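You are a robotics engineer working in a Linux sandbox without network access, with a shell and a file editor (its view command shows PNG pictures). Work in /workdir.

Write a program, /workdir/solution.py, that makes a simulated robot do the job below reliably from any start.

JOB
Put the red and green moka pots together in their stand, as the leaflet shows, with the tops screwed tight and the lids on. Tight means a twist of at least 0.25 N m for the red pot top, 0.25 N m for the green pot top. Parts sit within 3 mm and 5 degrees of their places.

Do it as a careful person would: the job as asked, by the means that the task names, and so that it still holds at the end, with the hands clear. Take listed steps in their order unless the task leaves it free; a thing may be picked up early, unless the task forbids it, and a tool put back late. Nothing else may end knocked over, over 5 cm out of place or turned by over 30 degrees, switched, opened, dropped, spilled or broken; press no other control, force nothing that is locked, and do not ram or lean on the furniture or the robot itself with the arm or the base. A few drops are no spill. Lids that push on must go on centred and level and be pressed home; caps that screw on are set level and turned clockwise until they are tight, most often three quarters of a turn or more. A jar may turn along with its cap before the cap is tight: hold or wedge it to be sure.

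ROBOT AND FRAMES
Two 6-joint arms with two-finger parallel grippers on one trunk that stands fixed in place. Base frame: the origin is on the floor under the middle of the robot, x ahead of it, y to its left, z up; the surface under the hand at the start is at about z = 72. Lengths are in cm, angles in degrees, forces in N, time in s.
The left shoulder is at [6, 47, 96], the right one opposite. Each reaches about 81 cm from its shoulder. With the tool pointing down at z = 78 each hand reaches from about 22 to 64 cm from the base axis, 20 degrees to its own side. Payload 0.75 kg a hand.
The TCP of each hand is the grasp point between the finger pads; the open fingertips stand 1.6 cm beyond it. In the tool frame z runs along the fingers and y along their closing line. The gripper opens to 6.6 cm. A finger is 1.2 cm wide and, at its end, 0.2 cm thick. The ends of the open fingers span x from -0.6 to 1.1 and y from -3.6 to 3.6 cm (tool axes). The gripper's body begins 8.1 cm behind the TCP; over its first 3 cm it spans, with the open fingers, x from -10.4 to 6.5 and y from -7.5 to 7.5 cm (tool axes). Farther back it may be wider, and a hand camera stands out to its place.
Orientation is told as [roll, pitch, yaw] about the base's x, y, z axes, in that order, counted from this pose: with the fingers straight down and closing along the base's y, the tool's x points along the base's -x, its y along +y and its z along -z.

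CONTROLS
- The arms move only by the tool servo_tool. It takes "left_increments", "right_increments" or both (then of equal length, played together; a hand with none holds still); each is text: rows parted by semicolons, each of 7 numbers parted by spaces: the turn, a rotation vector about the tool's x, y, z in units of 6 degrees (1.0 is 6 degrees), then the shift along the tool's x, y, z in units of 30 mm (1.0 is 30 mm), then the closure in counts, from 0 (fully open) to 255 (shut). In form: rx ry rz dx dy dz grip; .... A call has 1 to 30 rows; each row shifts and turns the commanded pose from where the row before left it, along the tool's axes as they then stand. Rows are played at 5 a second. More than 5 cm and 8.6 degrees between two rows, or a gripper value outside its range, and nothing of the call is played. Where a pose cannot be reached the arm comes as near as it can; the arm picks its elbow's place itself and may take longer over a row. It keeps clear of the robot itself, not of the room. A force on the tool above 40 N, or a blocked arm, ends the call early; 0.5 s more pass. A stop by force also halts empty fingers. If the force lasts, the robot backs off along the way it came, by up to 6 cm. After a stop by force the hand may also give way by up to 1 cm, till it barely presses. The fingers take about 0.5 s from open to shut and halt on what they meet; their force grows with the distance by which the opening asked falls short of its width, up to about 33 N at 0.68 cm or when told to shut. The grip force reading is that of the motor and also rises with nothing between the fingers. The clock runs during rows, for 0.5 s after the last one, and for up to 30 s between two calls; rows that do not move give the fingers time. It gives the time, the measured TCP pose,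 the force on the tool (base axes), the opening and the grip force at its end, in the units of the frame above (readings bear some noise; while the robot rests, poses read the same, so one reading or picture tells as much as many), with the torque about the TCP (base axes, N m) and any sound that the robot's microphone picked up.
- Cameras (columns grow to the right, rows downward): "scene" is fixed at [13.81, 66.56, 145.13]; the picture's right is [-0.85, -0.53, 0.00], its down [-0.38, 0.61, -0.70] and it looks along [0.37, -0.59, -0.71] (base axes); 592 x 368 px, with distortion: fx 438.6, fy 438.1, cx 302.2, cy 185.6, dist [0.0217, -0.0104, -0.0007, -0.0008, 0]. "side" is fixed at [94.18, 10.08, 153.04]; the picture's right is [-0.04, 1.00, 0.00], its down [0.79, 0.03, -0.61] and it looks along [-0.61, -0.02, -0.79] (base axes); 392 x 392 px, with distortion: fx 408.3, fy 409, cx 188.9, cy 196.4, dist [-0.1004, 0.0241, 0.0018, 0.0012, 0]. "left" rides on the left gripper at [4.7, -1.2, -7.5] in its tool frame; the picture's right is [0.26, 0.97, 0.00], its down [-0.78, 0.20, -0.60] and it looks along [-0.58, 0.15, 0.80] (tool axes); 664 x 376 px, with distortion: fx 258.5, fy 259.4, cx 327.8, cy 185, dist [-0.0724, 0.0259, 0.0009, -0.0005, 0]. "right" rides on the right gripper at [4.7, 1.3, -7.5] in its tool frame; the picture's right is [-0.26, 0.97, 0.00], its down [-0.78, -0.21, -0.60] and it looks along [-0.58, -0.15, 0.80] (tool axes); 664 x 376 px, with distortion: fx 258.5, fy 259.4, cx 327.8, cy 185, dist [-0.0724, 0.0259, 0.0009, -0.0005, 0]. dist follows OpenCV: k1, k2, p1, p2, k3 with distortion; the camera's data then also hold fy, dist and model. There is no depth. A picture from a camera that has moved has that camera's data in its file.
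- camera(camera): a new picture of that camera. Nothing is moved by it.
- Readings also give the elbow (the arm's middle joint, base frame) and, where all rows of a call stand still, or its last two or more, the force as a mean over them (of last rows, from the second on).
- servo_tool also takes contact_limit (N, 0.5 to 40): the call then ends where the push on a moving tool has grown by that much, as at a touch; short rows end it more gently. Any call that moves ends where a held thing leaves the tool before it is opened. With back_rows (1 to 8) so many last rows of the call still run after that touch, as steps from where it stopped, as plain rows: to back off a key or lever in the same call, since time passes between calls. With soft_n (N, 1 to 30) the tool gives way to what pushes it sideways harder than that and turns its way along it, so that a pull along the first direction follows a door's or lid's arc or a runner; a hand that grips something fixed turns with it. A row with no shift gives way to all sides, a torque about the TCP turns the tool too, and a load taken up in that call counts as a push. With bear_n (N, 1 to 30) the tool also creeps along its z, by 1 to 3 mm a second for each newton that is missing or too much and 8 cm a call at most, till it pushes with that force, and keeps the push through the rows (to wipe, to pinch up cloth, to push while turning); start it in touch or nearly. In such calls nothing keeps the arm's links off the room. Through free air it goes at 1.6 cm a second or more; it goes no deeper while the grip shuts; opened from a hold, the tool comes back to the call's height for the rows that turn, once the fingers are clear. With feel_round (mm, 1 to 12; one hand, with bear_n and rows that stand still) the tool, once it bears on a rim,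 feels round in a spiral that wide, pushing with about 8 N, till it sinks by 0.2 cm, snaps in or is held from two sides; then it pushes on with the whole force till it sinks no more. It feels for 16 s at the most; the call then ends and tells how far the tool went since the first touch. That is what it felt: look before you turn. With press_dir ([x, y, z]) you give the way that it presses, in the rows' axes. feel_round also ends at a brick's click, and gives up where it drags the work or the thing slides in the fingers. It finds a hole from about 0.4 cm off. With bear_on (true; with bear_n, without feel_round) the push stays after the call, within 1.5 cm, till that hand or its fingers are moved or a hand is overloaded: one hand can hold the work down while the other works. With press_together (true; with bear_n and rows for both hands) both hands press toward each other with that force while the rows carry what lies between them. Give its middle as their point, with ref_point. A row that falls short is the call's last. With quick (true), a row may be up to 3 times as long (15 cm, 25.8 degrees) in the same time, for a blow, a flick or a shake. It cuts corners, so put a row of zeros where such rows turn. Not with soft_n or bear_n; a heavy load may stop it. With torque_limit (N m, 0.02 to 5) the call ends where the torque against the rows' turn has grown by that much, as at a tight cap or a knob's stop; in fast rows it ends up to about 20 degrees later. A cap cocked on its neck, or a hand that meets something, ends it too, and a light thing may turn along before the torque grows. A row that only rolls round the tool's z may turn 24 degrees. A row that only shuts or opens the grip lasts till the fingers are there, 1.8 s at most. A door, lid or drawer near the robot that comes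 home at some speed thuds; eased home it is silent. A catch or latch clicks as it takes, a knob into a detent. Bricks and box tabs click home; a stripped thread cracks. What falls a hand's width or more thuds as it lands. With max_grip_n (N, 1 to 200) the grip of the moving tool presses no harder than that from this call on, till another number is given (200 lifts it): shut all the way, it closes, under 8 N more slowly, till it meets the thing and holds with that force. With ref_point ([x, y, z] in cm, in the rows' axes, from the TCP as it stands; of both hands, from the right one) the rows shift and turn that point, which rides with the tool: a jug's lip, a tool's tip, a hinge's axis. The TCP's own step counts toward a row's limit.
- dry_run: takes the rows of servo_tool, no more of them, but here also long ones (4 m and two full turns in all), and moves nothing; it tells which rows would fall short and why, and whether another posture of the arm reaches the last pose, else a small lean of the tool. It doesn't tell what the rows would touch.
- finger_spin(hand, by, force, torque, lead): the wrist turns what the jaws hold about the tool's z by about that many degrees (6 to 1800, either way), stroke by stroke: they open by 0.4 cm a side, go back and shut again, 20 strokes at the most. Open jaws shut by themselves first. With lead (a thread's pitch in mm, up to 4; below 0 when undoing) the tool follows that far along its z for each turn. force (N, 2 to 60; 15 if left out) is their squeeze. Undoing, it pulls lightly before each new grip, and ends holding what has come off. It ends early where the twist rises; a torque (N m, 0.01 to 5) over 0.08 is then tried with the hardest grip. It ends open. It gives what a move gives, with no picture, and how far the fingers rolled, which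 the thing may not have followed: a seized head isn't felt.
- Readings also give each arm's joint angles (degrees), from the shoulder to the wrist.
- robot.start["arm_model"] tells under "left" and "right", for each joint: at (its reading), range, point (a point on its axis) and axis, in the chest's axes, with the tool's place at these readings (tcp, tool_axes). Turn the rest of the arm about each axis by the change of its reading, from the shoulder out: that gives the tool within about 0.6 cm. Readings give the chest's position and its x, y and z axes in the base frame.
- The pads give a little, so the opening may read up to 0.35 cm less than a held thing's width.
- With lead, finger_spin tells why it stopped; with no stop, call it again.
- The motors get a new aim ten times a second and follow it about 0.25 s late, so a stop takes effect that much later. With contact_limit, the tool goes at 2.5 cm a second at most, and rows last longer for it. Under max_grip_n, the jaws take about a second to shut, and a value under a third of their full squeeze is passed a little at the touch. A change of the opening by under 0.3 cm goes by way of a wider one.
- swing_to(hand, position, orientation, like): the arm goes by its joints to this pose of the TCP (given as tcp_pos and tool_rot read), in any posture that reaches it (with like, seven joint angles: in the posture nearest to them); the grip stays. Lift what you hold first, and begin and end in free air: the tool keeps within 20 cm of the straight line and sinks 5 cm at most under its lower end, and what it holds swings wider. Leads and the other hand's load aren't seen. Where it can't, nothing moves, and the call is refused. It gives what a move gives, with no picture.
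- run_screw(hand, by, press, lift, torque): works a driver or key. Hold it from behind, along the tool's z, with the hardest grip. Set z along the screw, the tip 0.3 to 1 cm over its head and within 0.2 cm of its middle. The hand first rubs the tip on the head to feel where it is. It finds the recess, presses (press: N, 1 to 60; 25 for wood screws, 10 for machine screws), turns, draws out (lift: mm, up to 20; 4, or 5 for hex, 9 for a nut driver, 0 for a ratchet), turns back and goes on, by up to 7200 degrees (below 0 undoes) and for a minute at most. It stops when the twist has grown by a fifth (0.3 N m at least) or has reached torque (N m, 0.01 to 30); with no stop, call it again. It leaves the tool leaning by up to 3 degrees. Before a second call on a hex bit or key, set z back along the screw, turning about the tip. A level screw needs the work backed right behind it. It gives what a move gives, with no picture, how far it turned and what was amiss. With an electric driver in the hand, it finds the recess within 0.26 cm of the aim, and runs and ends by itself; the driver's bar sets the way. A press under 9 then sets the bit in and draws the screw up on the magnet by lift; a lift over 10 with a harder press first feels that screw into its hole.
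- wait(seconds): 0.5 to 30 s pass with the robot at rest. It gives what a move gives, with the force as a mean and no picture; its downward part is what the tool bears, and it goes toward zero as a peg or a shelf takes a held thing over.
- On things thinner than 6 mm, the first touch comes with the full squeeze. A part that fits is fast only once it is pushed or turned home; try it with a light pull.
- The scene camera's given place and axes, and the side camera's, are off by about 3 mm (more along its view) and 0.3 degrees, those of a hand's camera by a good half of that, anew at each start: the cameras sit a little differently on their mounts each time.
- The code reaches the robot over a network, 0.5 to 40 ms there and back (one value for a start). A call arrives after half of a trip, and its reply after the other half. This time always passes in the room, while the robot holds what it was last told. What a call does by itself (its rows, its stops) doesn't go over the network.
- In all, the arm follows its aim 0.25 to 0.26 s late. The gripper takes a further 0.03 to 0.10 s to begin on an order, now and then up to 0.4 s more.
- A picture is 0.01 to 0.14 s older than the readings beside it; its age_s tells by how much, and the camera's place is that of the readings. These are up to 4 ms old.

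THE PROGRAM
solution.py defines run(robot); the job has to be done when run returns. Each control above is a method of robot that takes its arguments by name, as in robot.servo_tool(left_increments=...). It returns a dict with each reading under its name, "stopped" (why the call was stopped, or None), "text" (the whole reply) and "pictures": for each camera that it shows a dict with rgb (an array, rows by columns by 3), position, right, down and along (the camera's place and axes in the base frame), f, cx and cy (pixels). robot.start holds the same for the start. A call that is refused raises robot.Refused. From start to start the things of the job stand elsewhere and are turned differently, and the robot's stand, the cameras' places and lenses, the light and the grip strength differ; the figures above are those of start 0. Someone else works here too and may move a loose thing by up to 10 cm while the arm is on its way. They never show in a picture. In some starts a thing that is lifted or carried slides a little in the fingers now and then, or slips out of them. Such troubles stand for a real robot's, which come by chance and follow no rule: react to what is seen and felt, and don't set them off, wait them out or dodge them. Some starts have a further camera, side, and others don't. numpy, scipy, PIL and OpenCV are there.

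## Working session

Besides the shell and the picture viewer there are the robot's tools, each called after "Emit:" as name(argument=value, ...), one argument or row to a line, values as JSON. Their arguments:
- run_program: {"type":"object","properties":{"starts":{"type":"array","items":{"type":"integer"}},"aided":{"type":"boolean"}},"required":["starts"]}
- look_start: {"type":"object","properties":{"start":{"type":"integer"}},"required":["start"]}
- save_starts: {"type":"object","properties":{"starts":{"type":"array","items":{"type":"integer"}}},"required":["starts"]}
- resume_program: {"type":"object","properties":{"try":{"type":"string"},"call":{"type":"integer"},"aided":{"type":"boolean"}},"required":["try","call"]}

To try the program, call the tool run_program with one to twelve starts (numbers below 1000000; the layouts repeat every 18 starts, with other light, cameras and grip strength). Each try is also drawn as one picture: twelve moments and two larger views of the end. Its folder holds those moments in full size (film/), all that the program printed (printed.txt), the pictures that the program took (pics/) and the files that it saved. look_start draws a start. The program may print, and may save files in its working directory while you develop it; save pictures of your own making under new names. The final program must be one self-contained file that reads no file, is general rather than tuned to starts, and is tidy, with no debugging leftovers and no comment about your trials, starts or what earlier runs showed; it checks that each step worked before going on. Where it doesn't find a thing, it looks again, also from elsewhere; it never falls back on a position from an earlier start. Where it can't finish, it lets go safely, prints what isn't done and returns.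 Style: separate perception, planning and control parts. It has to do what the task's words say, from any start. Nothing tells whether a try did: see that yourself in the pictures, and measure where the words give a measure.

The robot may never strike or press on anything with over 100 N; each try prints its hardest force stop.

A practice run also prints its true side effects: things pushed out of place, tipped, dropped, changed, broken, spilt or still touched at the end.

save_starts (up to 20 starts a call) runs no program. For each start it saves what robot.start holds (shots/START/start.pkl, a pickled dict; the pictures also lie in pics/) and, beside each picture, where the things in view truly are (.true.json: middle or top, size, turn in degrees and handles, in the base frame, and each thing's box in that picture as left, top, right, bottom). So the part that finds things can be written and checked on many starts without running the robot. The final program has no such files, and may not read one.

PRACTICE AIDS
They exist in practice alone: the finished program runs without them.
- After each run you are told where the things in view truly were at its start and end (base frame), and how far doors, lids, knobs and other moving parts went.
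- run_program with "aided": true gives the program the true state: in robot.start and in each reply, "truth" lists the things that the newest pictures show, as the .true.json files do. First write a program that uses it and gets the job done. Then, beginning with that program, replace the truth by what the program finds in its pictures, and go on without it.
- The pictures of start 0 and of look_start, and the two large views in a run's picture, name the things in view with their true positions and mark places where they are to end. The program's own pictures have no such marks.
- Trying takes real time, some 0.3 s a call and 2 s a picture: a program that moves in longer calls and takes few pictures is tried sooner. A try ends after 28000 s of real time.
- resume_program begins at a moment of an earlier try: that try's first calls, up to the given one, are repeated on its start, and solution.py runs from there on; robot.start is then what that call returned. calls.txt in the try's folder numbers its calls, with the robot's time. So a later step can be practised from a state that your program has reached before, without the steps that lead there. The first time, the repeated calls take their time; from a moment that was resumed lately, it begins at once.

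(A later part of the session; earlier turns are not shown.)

```bash
cd /workdir; cat src/c_calib.py src/d_detect.py
```

```text
# ======================================================================================
# Perception: where the hands truly are
# ======================================================================================

EDGE_WEIGHT = 0.5  # of a point on an edge, whose errors are shared with its neighbours


class Calibration:
    """What an arm's readings are off by: its joints' zeros and its camera's seat."""

    SPREAD = np.r_[rad([1.0, 1.0, 1.0, 3.0, 3.0, 3.0]), [0.17] * 3, rad([0.17] * 3)]

    def __init__(self, chain):
        self.chain, self.values = chain, np.zeros(12)

    @property
    def offsets(self):
        return self.values[:6]

    def tool(self, joints):
        return self.chain.pose(joints + self.offsets)

    def place(self, view):
        """Sets the view's camera pose. Returns how that pose changes with the values."""
        tool, jacobian, _ = self.chain.state(view.joints + self.offsets)
        view.tool = tool
        view.camera = Pose(tool.to_world(view.mount.point + self.values[6:9]),
                           tool.axes @ turn(self.values[9:]) @ view.mount.axes)
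        jacobian[:3] += np.cross(jacobian[3:].T, view.camera.point - tool.point).T
        return np.hstack([jacobian, np.kron(np.eye(2), tool.axes)])


def find_features(view):
    """Undistorted places and descriptors of the distinct spots in a view."""
    grey = (np.sqrt(cv2.cvtColor(view.rgb, cv2.COLOR_RGB2GRAY) / 255) * 255).astype(np.uint8)
    mask = cv2.erode(view.free.astype(np.uint8), np.ones((9, 9), np.uint8))
    sift = cv2.SIFT_create(nfeatures=1500, contrastThreshold=0.015, enable_precise_upscale=True)
    spots, descriptors = sift.detectAndCompute(grey, mask)
    if len(spots) < 2:
        return np.zeros((2, 2)), np.zeros((2, 128), np.float32)
    return view.undistort([spot.pt for spot in spots]), np.sqrt(descriptors / descriptors.sum(1, keepdims=True))


def match_features(first, second):
    """Index pairs of the spots that two views share."""
    likeness = first[1] @ second[1].T
    ours, theirs = np.arange(len(likeness)), likeness.argmax(1)
    best, mutual = likeness[ours, theirs], likeness.argmax(0)[theirs] == ours
    likeness[ours, theirs] = 0
    pairs = np.c_[ours, theirs][mutual & (1 - best < 0.5 * (1 - likeness.max(1)))]
    if len(pairs) < 12:
        return []
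    _, agree = cv2.findEssentialMat(first[0][pairs[:, 0]], second[0][pairs[:, 1]], np.eye(3),
                                    cv2.RANSAC, 0.999, 0.004)
    return pairs[agree.ravel() > 0] if agree is not None and agree.sum() >= 12 else []


def find_tracks(views):
    """Spots seen in three or more views: for each sighting its spot, its view and its place."""
    features = [find_features(view) for view in views]
    owner = np.concatenate([[i] * len(places) for i, (places, _) in enumerate(features)])
    first = np.searchsorted(owner, np.arange(len(views)))
    links = np.array([(first[i] + ours, first[j] + theirs) for i in range(len(views)) for j in range(i)
                      for ours, theirs in match_features(features[i], features[j])]).reshape(-1, 2)
    graph = sparse.coo_matrix((np.ones(len(links)), links.T), (len(owner),) * 2)
    count, spot = csgraph.connected_components(graph, directed=False)
    sightings = np.bincount(spot)
    distinct_views = np.bincount(np.unique(np.c_[spot, owner], axis=0)[:, 0], minlength=count)
    keep = ((sightings >= 3) & (sightings == distinct_views))[spot]
    places = np.vstack([places for places, _ in features])
    return np.unique(spot[keep], return_inverse=True)[1], owner[keep], places[keep]


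def calibrate(views, calibrations):
    """Fits the arms' calibrations so that the views agree on the spots that they share.

    Returns how firmly that fixes the calibrations' values, as an information matrix.
    """
    sides = list(calibrations)
    prior = np.tile(1 / Calibration.SPREAD ** 2, len(sides))
    spot, owner, places = find_tracks(views)
    if len(spot) == 0:
        return np.diag(prior)
    gather = sparse.csr_matrix((np.ones(len(spot)), (spot, np.arange(len(spot)))))

    def per_spot(values):
        return (gather @ values.reshape(len(spot), -1)).reshape(-1, *values.shape[1:])

    def cameras():
        slopes = np.zeros((len(views), 6, len(sides), 12))
        for slope, view in zip(slopes, views):
            slope[:, sides.index(view.side)] = calibrations[view.side].place(view)
        return (np.array([view.camera.point for view in views])[owner],
                np.array([view.camera.axes for view in views])[owner],
                slopes.reshape(len(views), 6, -1)[owner])

    def triangulate(centres, axes):
        rays = np.einsum("nij,nj->ni", axes, np.c_[places, np.ones(len(places))])
        rays /= norm(rays, axis=1)[:, None]
        across = np.eye(3) - rays[:, :, None] * rays[:, None]
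        guess = centres + 35.0 * rays
        return np.linalg.solve(per_spot(across + 1e-4 * np.eye(3)),
                               per_spot(across @ centres[..., None] + 1e-4 * guess[..., None]))[..., 0]

    focal = views[0].focal[0]
    for round_ in range(26):
        centres, axes, slopes = cameras()
        if round_ in (0, 4, 8):
            points = triangulate(centres, axes)
        offset = points[spot] - centres
        local = np.einsum("nji,nj->ni", axes, offset)
        depth = np.maximum(local[:, 2:], 1.0)
        miss = (local[:, :2] / depth - places) * focal
        weight = (local[:, 2] > 4) / (1 + (miss ** 2).sum(1) / max(0.6, 30 * 0.75 ** round_) ** 2) / 0.6
        by_local = np.concatenate([np.tile(np.eye(2), (len(spot), 1, 1)), (-local[:, :2] / depth)[..., None]], 2)
        by_point = by_local @ axes.transpose(0, 2, 1) * (focal * weight / depth[:, 0])[:, None, None]
        by_values = np.concatenate([-by_point, np.cross(by_point, offset[:, None])], 2) @ slopes
        weighted = (miss * weight[:, None])[..., None]
        transposed = by_point.transpose(0, 2, 1)
        inverse = np.linalg.inv(per_spot(transposed @ by_point) + 1e-3 * np.eye(3))
        coupling, pull = per_spot(transposed @ by_values), per_spot(transposed @ weighted)
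        rows, shared = by_values.reshape(-1, len(prior)), (inverse @ coupling).reshape(-1, len(prior))
        values = np.concatenate([calibrations[side].values for side in sides])
        information = rows.T @ rows - coupling.reshape(shared.shape).T @ shared + np.diag(prior)
        step = -np.linalg.solve(information, rows.T @ weighted.ravel() - shared.T @ pull.ravel() + prior * values)
        points -= (inverse @ (pull + coupling @ step[:, None]))[..., 0]
        for side, part in zip(sides, (values + step).reshape(-1, 12)):
            calibrations[side].values = part
    cameras()
    return information


def refine(views, calibrations, information, things):
    """Fits the calibrations and the things' places together, to the things' edges in the views.

    The things stay upright and keep their heights over one another.
    """
    sides, count = list(calibrations), len(information)
    prior = np.diag(np.r_[np.zeros(count), 1.0, 100.0, np.tile([1.0, 1.0, 100.0], len(things))])
    prior[:count, :count] = information
    total = np.zeros(len(prior))  # the change so far: values, height, bleed, each thing's x, y and yaw
    for reach in (4, 2.5, 1.5, 1.5):
        blocks, traces = [], []
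        for view in views:
            by_values, first = calibrations[view.side].place(view), 12 * sides.index(view.side)
            for i, thing in enumerate(things):
                points = thing.pose.to_world(thing.outline.points)
                if view.sees(points).mean() < 0.3:
                    continue
                trace = view.trace(points, thing.outline.tangents @ thing.pose.axes.T, reach)
                block, slope = np.zeros((len(points), len(prior))), trace.slope
                block[:, first:first + 12] = -np.c_[slope, np.cross(points - view.camera.point, slope)] @ by_values
                block[:, count:count + 2] = np.c_[slope[:, 2], -trace.sign]
                block[:, count + 2 + 3 * i:][:, :3] = np.c_[slope[:, :2], np.cross(points - thing.pose.point, slope)[:, 2]]
                blocks.append(block)
                traces.append(trace)
        rows, strength = np.vstack(blocks), np.concatenate([trace.strength for trace in traces])
        offset = np.concatenate([trace.offset for trace in traces]) - rows[:, count + 1] * total[count + 1]
        step = np.zeros(len(prior))
        for _ in range(3):
            weighted = rows.T * edge_weights(strength, offset - rows @ step, reach) * EDGE_WEIGHT
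            step = np.linalg.solve(weighted @ rows + prior, weighted @ offset - prior @ total)
        total += step
        for side, change in zip(sides, step[:count].reshape(-1, 12)):
            calibrations[side].values += change
        for thing, (x, y, yaw) in zip(things, step[count + 2:].reshape(-1, 3)):
            thing.pose = thing.pose.turned(UP * yaw, thing.pose.point).shifted([x, y, step[count]])
    for view in views:
        calibrations[view.side].place(view)


# ======================================================================================
# Perception: finding the things
# ======================================================================================

BOARD_HEIGHT = 73.2  # about; it is measured
RESTING_HEIGHTS = (0.0, -1.2, POCKET_FLOOR, STAND_SIZE[2])  # over the board: it, the table, a pocket, the stand
LEAST_SUPPORT, GOOD_SUPPORT = 0.42, 0.7  # share of an outline that must, and that should lie on edges
BOARD_OUTLINE = Outline.rectangle(*BOARD_SIZE, 0.0, 1.0)
STAND_OUTLINE = sum((Outline.rings([(radius, STAND_SIZE[2])]).shifted([along, 0, 0])
                     for along, radius in POCKETS.values()), Outline.rectangle(*STAND_SIZE, 0.3))

# Blueness, greenness and lightness, counted from the board's.
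BOARD_TINT, WOOD, COFFEE = (0.0, 0.0, 0.0), (-0.5, -0.02, -0.05), (-0.75, -0.03, -0.15)
WHITE, DARK_METAL = (-0.2, 0.0, 0.27), (-0.2, 0.01, -0.3)
PAINT = {"large": (-0.75, -0.21, -0.1), "small": (-0.09, 0.21, -0.1)}
SHADED_PAINT = {"large": (-0.47, -0.11, -0.6), "small": (-0.18, 0.09, -0.6)}


def patches(shape):
    """What a part looks like from above: inner radius, outer radius, height and tint of its patches."""
    return {"boiler": [(0.0, 1.3, shape.height, DARK_METAL)],
            "funnel": [(0.0, 1.3, shape.rings[0][1], COFFEE)],
            "gasket": [(shape.radius - 0.5, shape.radius - 0.2, 0.8, WHITE), (0.0, 0.9, 0.55, BOARD_TINT)],
            "plate": [(0.7, 1.3, 0.15, WHITE)],
            "top": [(0.8, 2.0, shape.height, SHADED_PAINT[shape.size])],
            "lid": [(1.2, 2.2, 0.8, PAINT[shape.size])]}[shape.kind]


@dataclass(eq=False)
class Thing:
    outline: Outline
    pose: Pose          # of its foot; a top's x axis points along its handle
    shape: Shape = None

    def __str__(self):
        return str(self.shape or "stand")

    @property
    def middle(self):
        """The middle of a part's upper rim."""
        return self.pose.to_world([0.0, 0.0, self.shape.rings[0][1]])


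def tints(tone):
    red, green, blue = np.moveaxis(np.log(tone + 0.05), -1, 0)
    return np.stack([blue - red, green - (red + blue) / 2, (red + green + blue) / 3], -1)


def likeness(tint, wanted):
    """From 1 for the wanted tint down to 0 for a very different one."""
    spread = np.array([0.07, 0.04, 0.35]) + [0.2, 0.25, 0.0] * np.abs(wanted)
    return 1 / (1 + (((tint - wanted) / spread) ** 2).sum(-1) / 4)


def balanced(views, board):
    """The views that show enough of the board, with their tints counted from the board's."""
    ticks = (np.arange(1 - size / 2, size / 2 - 0.9, 0.5) for size in BOARD_SIZE)
    points = board.to_world(np.stack(np.meshgrid(*ticks, [0.0]), -1).reshape(-1, 3))
    kept = []
    for view in views:
        tint = tints(view.tone)
        seen = sample(tint, view.project(points))[view.sees(points)]
        if len(seen) > 150:
            view.tint = np.float32(tint - np.median(seen[seen[:, 0] >= np.median(seen[:, 0])], axis=0))
            kept.append(view)
    return kept


class Chart:
    """Views redrawn from straight above, as they meet level planes."""

    def __init__(self, views, middle, half_size, cell):
        self.views, self.cell, self.layers = views, cell, {}
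        xs, ys = (centre + np.arange(-half, half + cell / 2, cell) for centre, half in zip(middle, half_size))
        self.grid = np.stack(np.meshgrid(xs, ys, [middle[2]], indexing="ij"), -1)[:, :, 0]

    def layer(self, height):
        """Sums over the views, at this height: their weights, tints and doubled edge directions."""
        height = round(height, 2)
        if height not in self.layers:
            coarse = cv2.resize(self.grid, None, fx=0.25, fy=0.25) + UP * height
            empty = np.zeros(self.grid.shape[:2] + (6,), np.float32)
            self.layers[height] = sum((self.share(view, coarse) for view in self.views), empty)
        return self.layers[height]

    def share(self, view, coarse):
        ray, size = view.camera.point - coarse, self.grid.shape[1::-1]
        sharpness = cv2.resize(np.float32(20 * ray[..., 2] / (ray ** 2).sum(2)).clip(0, 1), size)
        pixels = cv2.resize(np.float32(view.project(coarse)), size)
        tone, free, tint = (cv2.remap(image, pixels, None, cv2.INTER_LINEAR)
                            for image in (view.tone, view.free, view.tint))
        weight, soft = (free > 0.99) * sharpness ** 2, cv2.GaussianBlur(tone, (5, 5), 0.8)
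        by_x, by_y = (cv2.Sobel(soft, -1, *order, scale=1 / 8) for order in ((0, 1), (1, 0)))
        cos, sin = (cv2.transform(part, np.ones((1, 3))) for part in (by_x ** 2 - by_y ** 2, 2 * by_x * by_y))
        gain = weight / (cv2.magnitude(cos, sin) + 0.025 ** 2)
        return cv2.merge([weight, *(weight * plane for plane in cv2.split(tint)), gain * cos, gain * sin])

    def offsets(self, reach):
        ticks = np.arange(-math.ceil(reach / self.cell), math.ceil(reach / self.cell) + 1) * self.cell
        return np.meshgrid(ticks, ticks, indexing="ij")

    @staticmethod
    def gather(image, kernel):
        return cv2.filter2D(np.float32(image), -1, np.float32(kernel), borderType=cv2.BORDER_CONSTANT)

    def tint(self, height):
        sums = self.layer(height)
        return sums[..., 1:4] / (sums[..., :1] + 1e-4)

    def patch_tint(self, inner, outer, height):
        distance = np.hypot(*self.offsets(outer))
        kernel = (distance >= inner) & (distance <= outer)
        sums = self.gather(self.layer(height)[..., :4], kernel / kernel.sum())
        return sums[..., 1:] / (sums[..., :1] + 1e-3)

    def ring_score(self, radius, height):
        """For each place: how much of a ring around it lies on edges, from -1 to 1."""
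        x, y = self.offsets(radius + 3 * self.cell)
        kernel, angle = np.exp(-((np.hypot(x, y) - radius) / self.cell) ** 2), 2 * np.arctan2(y, x)
        kernel, sums = kernel / kernel.sum(), self.layer(height)
        edges = self.gather(sums[..., 4], kernel * np.cos(angle)) + self.gather(sums[..., 5], kernel * np.sin(angle))
        return edges / (self.gather(sums[..., 0], kernel) + 0.1)

    def rings_score(self, rings, lift):
        scores = [self.ring_score(radius, height + lift) for radius, height in rings]
        return np.average(scores, axis=0, weights=[radius for radius, _ in rings])

    def part_scores(self, shape, lift):
        """For each place: how well the edges and the colours fit this part, standing `lift` over the board."""
        edges = self.rings_score(shape.rings, lift)
        if shape.kind == "plate":  # unlike a gasket, it has no hole
            edges -= self.ring_score(shape.radius - 0.7, 0.15 + lift).clip(0)
        return edges, np.prod([likeness(self.patch_tint(inner, outer, height + lift), tint)
                               for inner, outer, height, tint in patches(shape)], axis=0)

    def best_box(self, merit, size, yaws):
        """The box in which the merit stands out most from the merit just around it, and by how much."""
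        x, y = self.offsets(norm(size) / 2 + 3)
        scores = []
        for yaw in yaws:
            beyond = np.maximum(np.abs(x * math.cos(yaw) + y * math.sin(yaw)) - size[0] / 2,
                                np.abs(y * math.cos(yaw) - x * math.sin(yaw)) - size[1] / 2)
            inside, around = beyond < 0, (beyond > 0) & (beyond < 2)
            scores.append(self.gather(merit, inside / inside.sum() - around / around.sum()))
        which, row, column = np.unravel_index(np.argmax(scores), (len(yaws),) + merit.shape)
        return upright(self.grid[row, column], yaws[which]), np.max(scores)


def glimpse_board(views):
    """Where the blue board lies, roughly, or None. Its x axis points to the robot's left."""
    for view in views:
        view.tint = np.float32(tints(view.tone))
    chart = Chart(views, (45.0, 0.0, BOARD_HEIGHT), (35, 65), 0.5)
    blue, green, _ = cv2.split(chart.tint(0.0))
    pose, contrast = chart.best_box((blue - 2 * np.abs(green)).clip(0, 0.2), BOARD_SIZE, rad(np.arange(60, 121, 2)))
    return pose if contrast > 0.02 else None


def find_board(views):
    pose = glimpse_board(views)
    if pose is None:
        return None
    fit = fit_outline(views, BOARD_OUTLINE, pose, [1, 1, 0.3, 1e-4, 1e-4, 0.03], reaches=(10, 6, 4, 3, 2))
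    return Thing(BOARD_OUTLINE, fit.pose)


def find_stand(views, board):
    """The stand, with its x axis pointing from the large pocket to the small one, or None."""
    chart = Chart(balanced(views, board), board.point, (24, 34), 0.25)
    tint = chart.tint(STAND_SIZE[2])
    pose, _ = chart.best_box(likeness(tint, WOOD) * (1 - likeness(tint, BOARD_TINT)), STAND_SIZE[:2],
                             rad(np.arange(0, 180, 3)))
    fits = [fit_outline(chart.views, STAND_OUTLINE, pose.turned(UP * flip, pose.point),
                        [1, 1, 0.2, 1e-4, 1e-4, 0.05], reaches=(8, 5, 3, 2, 1.5)) for flip in (0, np.pi)]
    best = max(fits, key=lambda fit: fit.support)
    return Thing(STAND_OUTLINE, best.pose) if best.support > 0.4 else None


def find_loaded_stand(views, board, near, uppermost):
    """The stand, somewhere about the pose `near`, found by the thing that is uppermost at each pocket, or None."""
    chart, scores = Chart(balanced(views, board), near.point, (20, 20), 0.125), []
    for thing, (_, radius) in zip(uppermost, POCKETS.values()):
        rings = thing.shape.rings if thing.shape else [(radius, STAND_SIZE[2])]
        scores.append(ndimage.maximum_filter(chart.rings_score(rings, thing.pose.point[2] - near.point[2]).clip(0), 3))
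    yaws = near.yaw + rad(np.arange(-40, 41))
    pairs = np.array([np.prod([ndimage.shift(score, -along * level(yaw)[:2] / chart.cell, order=0)
                               for score, (along, _) in zip(scores, POCKETS.values())], axis=0) for yaw in yaws])
    which, row, column = np.unravel_index(pairs.argmax(), pairs.shape)
    return Thing(STAND_OUTLINE, upright(chart.grid[row, column], yaws[which])) if pairs.max() > 0.2 else None


def handle_yaw(views, shape, foot):
    """The bearing of a top's handle, from the edges of its bar and of the spout opposite."""
    rim, top = shape.radius, shape.height
    outline = Outline.lines([[(rim + 0.3, y, top - 1.0), (rim + 2.0, y, top - 1.0)] for y in (-0.38, 0.38)]
                            + [[(-rim - 0.5, 0, top), (-rim + 0.1, y, top)] for y in (-0.85, 0.85)], 0.1)
    yaws = rad(np.arange(0, 360, 1.5))
    axes = np.array([turn(UP * yaw).T for yaw in yaws])
    scores = edge_scores(views, foot + outline.points @ axes, outline.tangents @ axes)
    return yaws[ndimage.gaussian_filter1d(scores, 1.5, mode="wrap").argmax()]


def part_candidates(chart, board, shape, lifts):
    """Places where a part may stand: for each its merit, how well the colours fit, and the part's foot."""
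    to_holder = np.min([norm(chart.grid - board.to_world(place), axis=2) for place in HOLDERS], axis=0)
    for lift in {*lifts, RAIL_HEIGHT * (shape.kind == "plate")}:
        edges, colours = chart.part_scores(shape, lift)
        merit = edges * colours * (shape.kind == "funnel" or to_holder > 2.0)
        peaks = (edges == ndimage.maximum_filter(edges, 9)) & (merit > 0.2)
        yield from zip(merit[peaks], colours[peaks], chart.grid[peaks] + UP * lift)


def find_parts(views, board, shapes, taken=(), lifts=(0.0,), near=None):
    """Those of the parts that show in the views, away from the things that are `taken`."""
    area = (board.point, (22, 33)) if near is None else (at_height(near, board.point[2]), (17, 17))
    chart = Chart(balanced(views, board), *area, 0.125)
    if not chart.views:
        return {}
    candidates = [(merit, colours, foot, i) for i, shape in enumerate(shapes)
                  for merit, colours, foot in part_candidates(chart, board, shape, lifts)
                  if all(norm((foot - other.pose.point)[:2]) > other.shape.radius for other in taken)]
    sites, feet, scores = [], {}, np.zeros((len(shapes), len(candidates)))
    tries = collections.Counter()
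    for _, colours, foot, i in sorted(candidates, key=lambda candidate: -candidate[0]):
        site = next((j for j, other in enumerate(sites) if norm((foot - other)[:2]) < 3.3), len(sites))
        if site == len(sites):
            sites.append(foot)
        tries[i, site] += 1
        if tries[i, site] <= len(lifts):
            fit = fit_outline(chart.views, Outline.rings(shapes[i].rings), upright(foot),
                              [0.3, 0.3, 0.02, 1e-4, 1e-4, 1e-4], reaches=(3, 2, 1.5))
            if fit.support > 0.36 and fit.support * colours > max(scores[i, site], 0.2):
                scores[i, site], feet[i, site] = fit.support * colours, fit.pose.point
    found = {}
    for i, site in zip(*linear_sum_assignment(scores, maximize=True)):
        if (i, site) in feet:
            shape, foot = shapes[i], feet[i, site]
            yaw = handle_yaw(chart.views, shape, foot) if shape.kind == "top" else 0.0
            found[shape] = Thing(Outline.rings(shape.rings), upright(foot, yaw), shape)
    return found


def shows(views, board, part):
    """Whether the views show a part at its place, by its edges and its colour."""
    inner, outer, height, tint = patches(part.shape)[0]
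    chart = Chart(balanced(views, board), part.pose.point, (4, 4), 0.125)
    fit = fit_outline(views, part.outline, part.pose, [0.2, 0.2, 0.1, 0.01, 0.01, 1e-3], (2, 1.5))
    return (fit.support > LEAST_SUPPORT and bool(chart.views)
            and likeness(chart.patch_tint(inner, outer, height)[32, 32], tint) > 0.45)


def as_seated(view, part):
    """A seated part with the edges that show it best. A plate, white on white, shows by the gasket round it."""
    if part.shape.kind != "plate":
        return part
    upper, lower = (Outline.rings([(part.shape.radius + 0.4, z)]) for z in (0.18, -0.6))
    facing = ((part.pose.to_local(view.camera.point) - lower.points) * lower.points)[:, :2].sum(1) > 0
    return replace(part, outline=upper + Outline(lower.points[facing], lower.tangents[facing]))


def measure(view, thing, span=1.2, rise=0.1, tilt=0.005, askew=False):
    """The pose of a thing that is about where it is thought to be, or None if it isn't there.

    It may be `span` to the side, about `rise` higher or lower, and tilted by about `tilt`. With
    `askew` it may also have swung in the fingers, or hang by one side on the rim of the part under it.
    """
    def fits(start, tilt, reaches=(3, 2.5, 2, 1.5, 1.5)):
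        spread = [1, 1, rise, tilt, tilt, 1e-3 if thing.shape else 0.03]
        return [fit_outline([view], thing.outline, pose, spread, reaches)
                for pose in [start, *search_outline(view, thing.outline, start, span)]]

    def merit(fit):
        miss = thing.pose.error_to(fit.pose)
        return fit.support - 0.1 * norm(miss[:3]) - 0.5 * norm(miss[3:])

    found = fits(thing.pose, tilt)
    if askew and max(found, key=merit).support < GOOD_SUPPORT:
        for pose in (thing.pose.shifted(UP * rise * share) for share in (-2.6, -1.3, 0.0)):
            found += fits(pose, tilt) + fits(pose, tilt, (7, 5, 4, 3, 2, 1.5, 1.5))
        for way in range(0, 360, 60):
            found += fits(thing.pose.turned(level(rad(way)) * rad(7), thing.middle).shifted(UP * 0.2), 0.06)
    fit = max(found, key=merit)
    return fit.pose if fit.seen > 0.1 and fit.support > LEAST_SUPPORT else None
```

```bash
cd /workdir; cat src/p_plan.py
```

```text
# ======================================================================================
# Planning: what is where, and how the hands get there
# ======================================================================================

OPEN_WIDTH, TIP_DEPTH = 6.6, 1.6
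FINGERTIP = np.array([0.0, 0.0, TIP_DEPTH])
PAD = np.array([(x, 0.0, z) for x in np.linspace(-0.6, 0.7, 9) for z in np.linspace(-2.0, TIP_DEPTH, 25)])
LINE_OF_SIGHT = np.array([-0.35, 0.0, 0.94])  # the part of the picture that the fingers leave free
CAMERA_PLACE = np.array([4.7, 0.0, -7.5])
EASY_REACH = 56.5  # from the shoulder, for a hand that points straight down

# Aim ahead of the board's middle and toward the arm's own side; the hand's height; then in
# degrees its yaw from the arm's heading, its lean and its sideways tilt.
SURVEY = [(0, 16, 24, 0, -28, 0), (6, 16, 20, 55, -10, 12), (-4, 16, 24, 115, -15, 0),
          (-8, 4, 21, 60, -15, -15), (0, 0, 26, 0, -20, -10), (0, -14, 25, 0, -5, 0),
          (10, -4, 19, 15, 12, 15), (-6, 0, 20, -45, -5, 15), (-4, 14, 25, -120, -10, 10),
          (4, 16, 22, -60, -15, -15), (14, 16, 19, 0, 15, -12)]
SURVEY_SHIFTS = np.array([(0.0, 0.0, 0.0), (-4.0, 5.0, -1.0), (3.0, -5.0, 2.0)])  # for looking again

# The lean in degrees that counts as one unit of trouble, and the trouble of setting a part down on the way.
EASY_LEAN = {"boiler": 12, "funnel": 14, "gasket": 11, "plate": 14, "top": 12, "lid": 16}
RELAY_COST = {"boiler": 4, "funnel": 12, "gasket": 3, "plate": 4, "top": 4, "lid": 3}

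# How far from its seat, sideways and in height, a part may seem to be and still count as seated.
SEATING_PLAY = {"boiler": (0.8, 0.35), "funnel": (0.8, 0.45), "gasket": (0.35, 0.35),
                "plate": (0.4, 0.6), "top": (0.8, 0.6), "lid": (0.6, 0.35)}
POCKET_PLAY = 0.35  # the same for a pot and the middle of its pocket


def cost_of(option):
    return option[0]


def hand_points(opening):
    """Points on the outside of the fingers, the gripper's body and its camera, in the tool frame."""
    depths = (-6.0, -3.7, TIP_DEPTH)
    points = []
    for z in np.linspace(-6.0, TIP_DEPTH, 11):
        front, back, thick = (np.interp(z, depths, v) for v in ((-3.5, -2.9, -0.6), (1.9, 1.9, 0.9), (4, 2.6, 0.3)))
        points += [(x, sign * (opening / 2 + y), z) for x in np.linspace(front, back, 4)
                   for y in (0, thick) for sign in (1, -1)]
    points += [(x, y, -8.1) for x in np.linspace(-10.4, 6.5, 10) for y in np.linspace(-7.5, 7.5, 9)]
    points += [(x, y, -6.8) for x in (3.0, 5.0, 7.0) for y in np.linspace(-3.5, 3.5, 5)]
    return np.array(points)


def hull_points(shape):
    """Points round a part, in its own frame."""
    points = Outline.rings([(shape.radius, 0.0), (shape.radius, shape.rings[0][1]), (0.8, shape.height)], 0.8).points
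    if shape.kind == "top":
        points = np.vstack([points, [(shape.radius + HANDLE_LENGTH, 0, z) for z in (2.0, shape.height)]])
    return points


def open_width(width):
    """How wide the fingers open beside a thing of this width."""
    return min(OPEN_WIDTH, width + 1.5)


def look_height(shape):
    """How far over its grip on a part the hand stops to look at it."""
    return max(3.5, shape.overlap + 2.0)


def hand_pose(shape, foot, yaw, lean):
    """Where the hand is when it holds the part that stands upright at `foot`."""
    axes = hand_axes(yaw, lean)
    pad = PAD @ axes.T
    height = shape.tip_height - pad[:, 2].min()
    touching = np.abs(pad[:, 2] + height - shape.held_height) < 0.2
    return Pose(foot + at_height(-pad[touching].mean(0), height), axes)


class Obstacles:
    """Upright cylinders, each as x, y, radius and the height of its top."""

    def __init__(self, cylinders):
        self.cylinders = np.array(cylinders, float).reshape(-1, 4)

    def clearance(self, points):
        x, y, radius, top = self.cylinders[self.cylinders[:, 3] > points[:, 2].min() - 4].T
        gaps = np.maximum(np.hypot(points[:, :1] - x, points[:, 1:2] - y) - radius, points[:, 2:] - top)
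        return gaps.min(initial=4.0)

    def headroom(self, points, aside):
        """How far the points are above whatever is under them or within `aside`."""
        x, y, radius, top = self.cylinders.T
        near = np.hypot(points[:, :1] - x, points[:, 1:2] - y) < radius + aside
        return (points[:, 2:] - top)[near].min(initial=np.inf)


class Bench:
    """What is known about the things."""

    def __init__(self, board, stand, parts):
        self.board, self.stand, self.parts, self.placed = board, stand, parts, set()
        self.floor = board.pose.point[2]

    def stack(self, size):
        """The parts of a pot that are in their places, from the bottom up."""
        return [self.parts[SHAPES[kind, size]] for kind in KINDS if SHAPES[kind, size] in self.placed]

    def loose(self):
        """The parts that aren't in their places yet, in the leaflet's order."""
        return [self.parts[SHAPES[kind, size]] for kind in KINDS for size in SIZES
                if SHAPES[kind, size] not in self.placed]

    def is_due(self, part):
        """Whether a part is the next one of its pot."""
        return KINDS.index(part.shape.kind) == len(self.stack(part.shape.size))

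    def doubt(self, size):
        """Has the uppermost part of a pot looked at again. A top stays: it has caught on its boiler."""
        self.placed -= {part.shape for part in self.stack(size)[-1:] if part.shape.kind != "top"}

    def base(self, size):
        """The thing that the next part of a pot goes onto."""
        return ([self.stand] + self.stack(size))[-1]

    def pocket(self, size):
        return self.stand.pose.to_world([POCKETS[size][0], 0, 0])

    def axis(self, size):
        return self.base(size).pose.point if self.stack(size) else self.pocket(size)

    def seat(self, shape):
        return at_height(self.axis(shape.size), self.floor + shape.seat)

    def align_stack(self, size, point):
        """Moves a pot to where it was seen. If its pocket is elsewhere, the stand has been dragged by that end."""
        if norm((point - self.pocket(size))[:2]) > POCKET_PLAY:
            along = POCKETS[size][0]
            yaw = bearing(along * (point - self.stand.pose.to_world([-2 * along, 0, 0])))
            self.move_stand(upright(point - along * level(yaw), yaw))
        for part in self.stack(size):
            part.pose = upright(at_height(point, part.pose.point[2]), part.pose.yaw)

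    def move_stand(self, pose):
        """Moves the stand, and with it the pots if their pockets are then elsewhere."""
        turned = pose.yaw - self.stand.pose.yaw
        self.stand.pose = upright(at_height(pose.point, self.floor), pose.yaw)
        for shape in self.placed:
            part, pocket = self.parts[shape], self.pocket(shape.size)
            if norm((part.pose.point - pocket)[:2]) > POCKET_PLAY:
                part.pose = upright(at_height(pocket, part.pose.point[2]), part.pose.yaw + turned)

    def settle(self, part):
        """Counts a part as placed if it sits right on its seat. Tells whether it does."""
        shape, seat, middle = part.shape, self.seat(part.shape), part.middle
        misses = norm((middle - seat)[:2]), abs(part.pose.point[2] - seat[2])
        if np.greater(misses, SEATING_PLAY[shape.kind]).any() or part.pose.tilt > rad(4.5):
            return False
        part.pose = upright(seat, part.pose.yaw)
        self.placed.add(shape)
        self.align_stack(shape.size, middle)
        return True

    def obstacles(self, without=()):
        cylinders = []

        def add(pose, places, radius, height):
            cylinders.extend((x, y, radius, z + height) for x, y, z in pose.to_world(np.array(places, float)))

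        add(self.board.pose, HOLDERS, HOLDER_RADIUS, HOLDER_HEIGHT)
        add(self.board.pose, [np.add(rail, (0, y, 0)) for rail in RAILS for y in (-2, 0, 2)], 1.4, RAIL_HEIGHT)
        if self.stand not in without:
            add(self.stand.pose, [(x, y, 0) for x in np.linspace(-9.3, 9.3, 11) for y in (-3, 0, 3)], 1.45, STAND_SIZE[2])
        for shape, part in self.parts.items():
            if part not in without:
                add(part.pose, [(0, 0, 0)], shape.radius, shape.height)
                if shape.kind == "top":
                    add(part.pose, [(shape.radius + x, 0, 0) for x in (0.7, 1.7, 2.7)], 0.7, shape.height - 0.4)
        return Obstacles(cylinders)

    def free_spots(self, part):
        """Places on the board where a part can be set down."""
        obstacles = self.obstacles([part])
        room = part.shape.radius + (HANDLE_LENGTH + 0.7 if part.shape.kind == "top" else 1.5)
        x, y, radius, _ = obstacles.cylinders.T
        spots = self.board.pose.to_world([(x, y, 0.0) for x in range(-22, 23, 2) for y in range(-12, 13, 2)])
        return [spot for spot in spots if (np.hypot(spot[0] - x, spot[1] - y) - radius).min() > room]


@dataclass
class Move:
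    """How one hand takes a part and sets it down."""
    cost: float
    side: str
    lean: float
    pick_yaw: float
    place_yaw: float
    spot: np.ndarray = None  # where it is set down on the way, if it can't go straight to its seat


@dataclass
class Hold:
    """A part in a hand."""
    part: Thing
    move: Move
    grasp: Pose      # of the part, in the tool frame
    opening: float   # of the fingers
    view: View       # shows what the hand and the part hide from the camera
    misses: int = 0  # how often it didn't go into its place

    def hand_pose(self, foot, yaw):
        """Where the hand is, with this yaw, when the part stands upright at `foot`."""
        return upright(foot, yaw - hand_yaw(self.grasp.axes.T)) @ self.grasp.inverse


class Planner:
    def __init__(self, chains, bench):
        self.chains, self.bench = chains, bench

    def best_yaw(self, side, shape, foot, lean, obstacles, handle=None):
        """The cost and the yaw of the best way to have the hand at a part that stands at `foot`."""
        chain, points, best = self.chains[side], hand_points(open_width(shape.held_width)), (np.inf, 0.0)
        for offset in sorted(range(-140, 141, 10), key=abs):
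            yaw = chain.heading(foot) + rad(offset)
            cost = (offset / 90) ** 2 * (1 + (lean / rad(15)) ** 2)
            if handle is not None:
                askew = abs(wrap(2 * (yaw - handle))) / 2
                cost += (askew / rad(35)) ** 2 if askew < rad(45) else np.inf
            if cost >= best[0]:
                continue
            pose = hand_pose(shape, foot, yaw, lean)
            slack, bend = min(chain.slack(pose), chain.slack(pose.shifted(UP * 10)) + 0.5), deg(chain.bend(pose))
            if slack > 1.3 and bend > 14:
                clearance = obstacles.clearance(pose.to_world(points))
                if clearance > 0.2:
                    cost += np.dot([0.6, 0.04, 3.0], np.maximum([3.0 - slack, 20 - bend, 1.3 - clearance], 0.0) ** 2)
                    best = min(best, (cost, yaw))
        return best

    def direct_move(self, part, start, end):
        """The best move of a part from the pose `start` to the point `end` by one hand."""
        shape, bench = part.shape, self.bench
        obstacles = bench.obstacles([part, *bench.stack(shape.size)])
        handle = start.yaw if shape.kind == "top" and start is part.pose else None
        best = Move(np.inf, "", 0.0, 0.0, 0.0)
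        for lean in range(0, 46, 3):
            for side in self.chains:
                cost = (lean / EASY_LEAN[shape.kind]) ** 2
                if cost < best.cost:
                    pick, pick_yaw = self.best_yaw(side, shape, start.point, rad(lean), obstacles, handle)
                    place, place_yaw = self.best_yaw(side, shape, end, rad(lean), obstacles)
                    if cost + pick + place < best.cost:
                        best = Move(cost + pick + place, side, rad(lean), pick_yaw, place_yaw)
        return best

    def lean_cost(self, shape, start, end):
        """A quick guess at the cost of a direct move, from the distances alone."""
        distance = min(max(norm((point - chain.shoulder)[:2]) for point in (start, end))
                       for chain in self.chains.values())
        return (deg(math.asin(np.clip((distance - EASY_REACH) / 20, 0, 1))) / EASY_LEAN[shape.kind]) ** 2

    def move(self, part):
        """The next move that brings a part toward its seat, or None."""
        shape, seat = part.shape, self.bench.seat(part.shape)
        best, extra = self.direct_move(part, part.pose, seat), RELAY_COST[shape.kind]
        if best.cost > extra:
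            spots = sorted(self.bench.free_spots(part), key=lambda spot: self.lean_cost(shape, part.pose.point, spot)
                           + self.lean_cost(shape, spot, seat))
            for spot in spots[:12]:
                first = self.direct_move(part, part.pose, spot)
                cost = extra + first.cost + self.direct_move(part, upright(spot), seat).cost
                if cost < best.cost:
                    best = replace(first, cost=cost, spot=spot)
        return best if np.isfinite(best.cost) else None

    def holding_yaw(self, hold, foot):
        """The hand's yaw for setting the held part down at `foot`, or None if it can't."""
        obstacles = self.bench.obstacles([hold.part, *self.bench.stack(hold.part.shape.size)])
        cost, yaw = self.best_yaw(hold.move.side, hold.part.shape, foot, hold.move.lean, obstacles)
        return yaw if np.isfinite(cost) else None

    def seating_yaw(self, hold):
        """The hand's yaw for setting the held part in its place, or None if it has to go elsewhere first."""
        if hold.move.spot is None and self.bench.is_due(hold.part):
            return self.holding_yaw(hold, self.bench.seat(hold.part.shape))
        return None

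    def resting_place(self, hold):
        """A spot on the board for the held part and the hand's yaw there, or None."""
        wanted = hold.part.pose.point if hold.move.spot is None else hold.move.spot
        for spot in sorted(self.bench.free_spots(hold.part), key=lambda spot: norm((spot - wanted)[:2])):
            if (yaw := self.holding_yaw(hold, spot)) is not None:
                return spot, yaw
        return None

    def screwing_side(self, point):
        """The arm whose shoulder is nearest to a point, and how far that is."""
        distance, side = min((norm((point - chain.shoulder)[:2]), side) for side, chain in self.chains.items())
        return side, distance

    def screwing_grip(self, side, top):
        """The grip on a top, clear of its handle, from which the hand can roll farthest."""
        chain = self.chains[side]
        heading = chain.heading(top.pose.point)
        rolls = [wrap(top.pose.yaw + rad(half + askew) - heading) for half in (0, 180) for askew in range(-28, 29, 4)]
        point = top.pose.point + UP * (COLLAR_HEIGHT + 0.4 + TIP_DEPTH)
        return Pose(point, hand_axes(heading + max(roll for roll in rolls if roll < ROLL_RANGE)))

    def handle_turn(self, top):
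        """How far a pot must turn clockwise for its handle to point as in the leaflet."""
        angle = (top.pose.yaw - self.bench.stand.pose.yaw - np.pi) % (2 * np.pi)
        return angle if abs(wrap(angle)) > rad(10) else 0.0

    def stand_shift(self, home, dragged):
        """The shift of the empty stand that brings it within easy reach.

        It stays near `home`, or near where it would be if it hadn't been `dragged` so far already.
        """
        bench = self.bench
        obstacles = bench.obstacles([bench.stand])
        edge = bench.stand.pose.to_world(Outline.rectangle(*STAND_SIZE[:2], -1.0, 1.0).points)
        room = min(0.8, obstacles.clearance(edge) - 0.1)

        def cost(shift):
            distances = [self.screwing_side(bench.axis(size) + shift)[1] for size in SIZES]
            moves = [min(self.lean_cost(part.shape, part.pose.point, bench.axis(part.shape.size) + shift),
                         RELAY_COST[part.shape.kind] + 1) for part in bench.loose()]
            astray = min(norm(dragged + shift), norm((bench.stand.pose.point + shift - home)[:2]))
            return (sum(2 * max(0.0, distance - EASY_REACH) ** 2 for distance in distances) + 0.5 * sum(moves)
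                    + 2.0 * shift.any() + 0.2 * norm(shift) + 20 * max(0.0, astray - 4.0))

        ticks = np.arange(-10, 10.1, 0.5)
        for shift in sorted((np.array([x, y, 0.0]) for x in ticks for y in ticks), key=cost):
            if all(obstacles.clearance(edge + shift * share) >= room for share in np.linspace(0, 1, 8)):
                return shift
        return np.zeros(3)

    def stand_grip(self, shift):
        """The side, pose and width of a pinch on the wall of one of the stand's pockets, or None."""
        stand, obstacles, options = self.bench.stand.pose, self.bench.obstacles([self.bench.stand]), []
        for along, radius in POCKETS.values():
            for outward, extent in (((0, 1, 0), STAND_SIZE[1] / 2), ((0, -1, 0), STAND_SIZE[1] / 2),
                                    ((np.sign(along), 0, 0), STAND_SIZE[0] / 2 - abs(along))):
                wall = stand.to_world(np.multiply(outward, (radius + extent) / 2) + [along, 0, POCKET_FLOOR + 0.25])
                for (side, chain), flip in itertools.product(self.chains.items(), (1, -1)):
                    axes = hand_axes(bearing(stand.axes @ outward) + flip * np.pi / 2)
                    poses = [Pose(wall + UP * TIP_DEPTH + shift * share, axes) for share in (0, 0.5, 1)]
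                    clearance = min(obstacles.clearance(pose.to_world(hand_points(3.5))) for pose in poses)
                    slack = min(chain.slack(pose.shifted(UP * 8)) for pose in poses)
                    if clearance > 0.5 and slack > 1.0 and abs(chain.roll(poses[0])) < rad(150):
                        cost = 0.3 * abs(chain.roll(poses[0])) - min(clearance, 2) - 0.3 * min(slack, 5)
                        options.append((cost, side, poses[0], extent - radius))
        return min(options, key=cost_of)[1:] if options else None

    def safe_height(self, poses, points, without=()):
        """How high the TCP must be in these poses for these points of the tool frame to clear the things."""
        swept = np.vstack([Pose(at_height(pose.point, 0.0), pose.axes).to_world(points) for pose in poses])
        return 2.0 - min(self.bench.obstacles(without).headroom(swept, 1.5), swept[:, 2].min() - self.bench.floor)

    def raised(self, pose, points, without=()):
        return Pose(at_height(pose.point, max(pose.point[2], self.safe_height([pose], points, without))), pose.axes)

    def route(self, side, start, goal, points, without=()):
        """Poses that take these points of the tool frame up, over the things and down to `goal`."""
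        chain = self.chains[side]
        way = [start] + chain.line(start, goal, 1.5)
        height = self.safe_height(way, points, without)
        if norm((goal.point - start.point)[:2]) > 10:  # someone may have put a tall part in the way
            tallest = max([part.shape.height for part in self.bench.loose()], default=0.0)
            height = max(height, self.bench.floor + tallest + 1.5 - min((points @ pose.axes[2]).min() for pose in way))
        up, over = (Pose(at_height(pose.point, max(pose.point[2], height)), pose.axes) for pose in (start, goal))
        near = Pose(at_height(goal.point, min(goal.point[2] + 2.0, over.point[2])), goal.axes)
        legs = ((start, up, 2.0), (up, over, 3.0), (over, near, 2.0), (near, goal, 0.7))
        return [pose for leg in legs for pose in chain.line(*leg)]

    def peek_poses(self, side, goal, points, view, target, without):
        """A pose on either side of `goal` from which the camera sees the target past what the hand holds."""
        chain, edges = self.chains[side], target.pose.to_world(target.outline.points)

        def option(back, aside):
            shift = aside * goal.axes[:, 1] - back * level(hand_yaw(goal.axes))
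            pose = chain.drawn_in(self.raised(goal.shifted(shift), points, without), 1.0)
            seen = view.sees(view.tool.to_world(pose.to_local(edges))).mean()
            return 0.03 * norm(pose.point - goal.point) - seen, pose

        best = [min((option(back, sign * aside) for back in (-3, -1.5, 0, 1.5) for aside in (0, 5, 6.5, 8)), key=cost_of)
                for sign in (1, -1)]
        return [pose for _, pose in sorted(best, key=cost_of)]


def viewpoint(chain, aim, height, yaw, lean, tilt=0.0):
    """A pose from which the camera sees `aim`, drawn in toward the shoulder as far as needed."""
    mirror = np.sign(chain.shoulder[1])
    axes = hand_axes(chain.heading(aim) + mirror * rad(yaw), rad(lean)) @ turn([mirror * rad(tilt), 0, 0])
    sight, camera = axes @ LINE_OF_SIGHT, axes @ CAMERA_PLACE
    return chain.drawn_in(Pose(aim - camera + sight * (height + camera[2]) / sight[2], axes), 2.5)


def survey_poses(chain, middle):
    mirror = np.sign(chain.shoulder[1])
    return [viewpoint(chain, middle + [ahead, mirror * aside, 0], *rest) for ahead, aside, *rest in SURVEY]


def search_poses(chain, middle, view):
    """A few poses from which the camera, hindered as it is in `view`, sees all round a point."""
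    area = middle + np.array([(x, y, 0) for x in range(-12, 13, 2) for y in range(-12, 13, 2) if math.hypot(x, y) < 13])
    aims = [middle] + [middle + 7.0 * level(angle) for angle in rad([0, 90, 180, 270])]
    options = [viewpoint(chain, aim, 20.0, yaw, lean)
               for aim in aims for yaw in range(-120, 121, 40) for lean in (-20, -5, 10)]
    rays = [pose.to_world(CAMERA_PLACE) - area for pose in options]
    merits = np.array([view.sees(view.tool.to_world(pose.to_local(area))) * (ray[:, 2] / norm(ray, axis=1)) ** 3
                       for pose, ray in zip(options, rays)])
    wanted, poses = np.ones(len(area)), []
    for _ in range(4):
        best = np.argmax(merits @ wanted)
        wanted, merits[best] = wanted * (1 - 0.8 * merits[best]), 0.0
        poses.append(options[best])
    return sorted(poses, key=chain.roll)


def parking_pose(chain):
    return Pose(chain.shoulder + [24.0, 0.0, 4.0], hand_axes(0.0))
```

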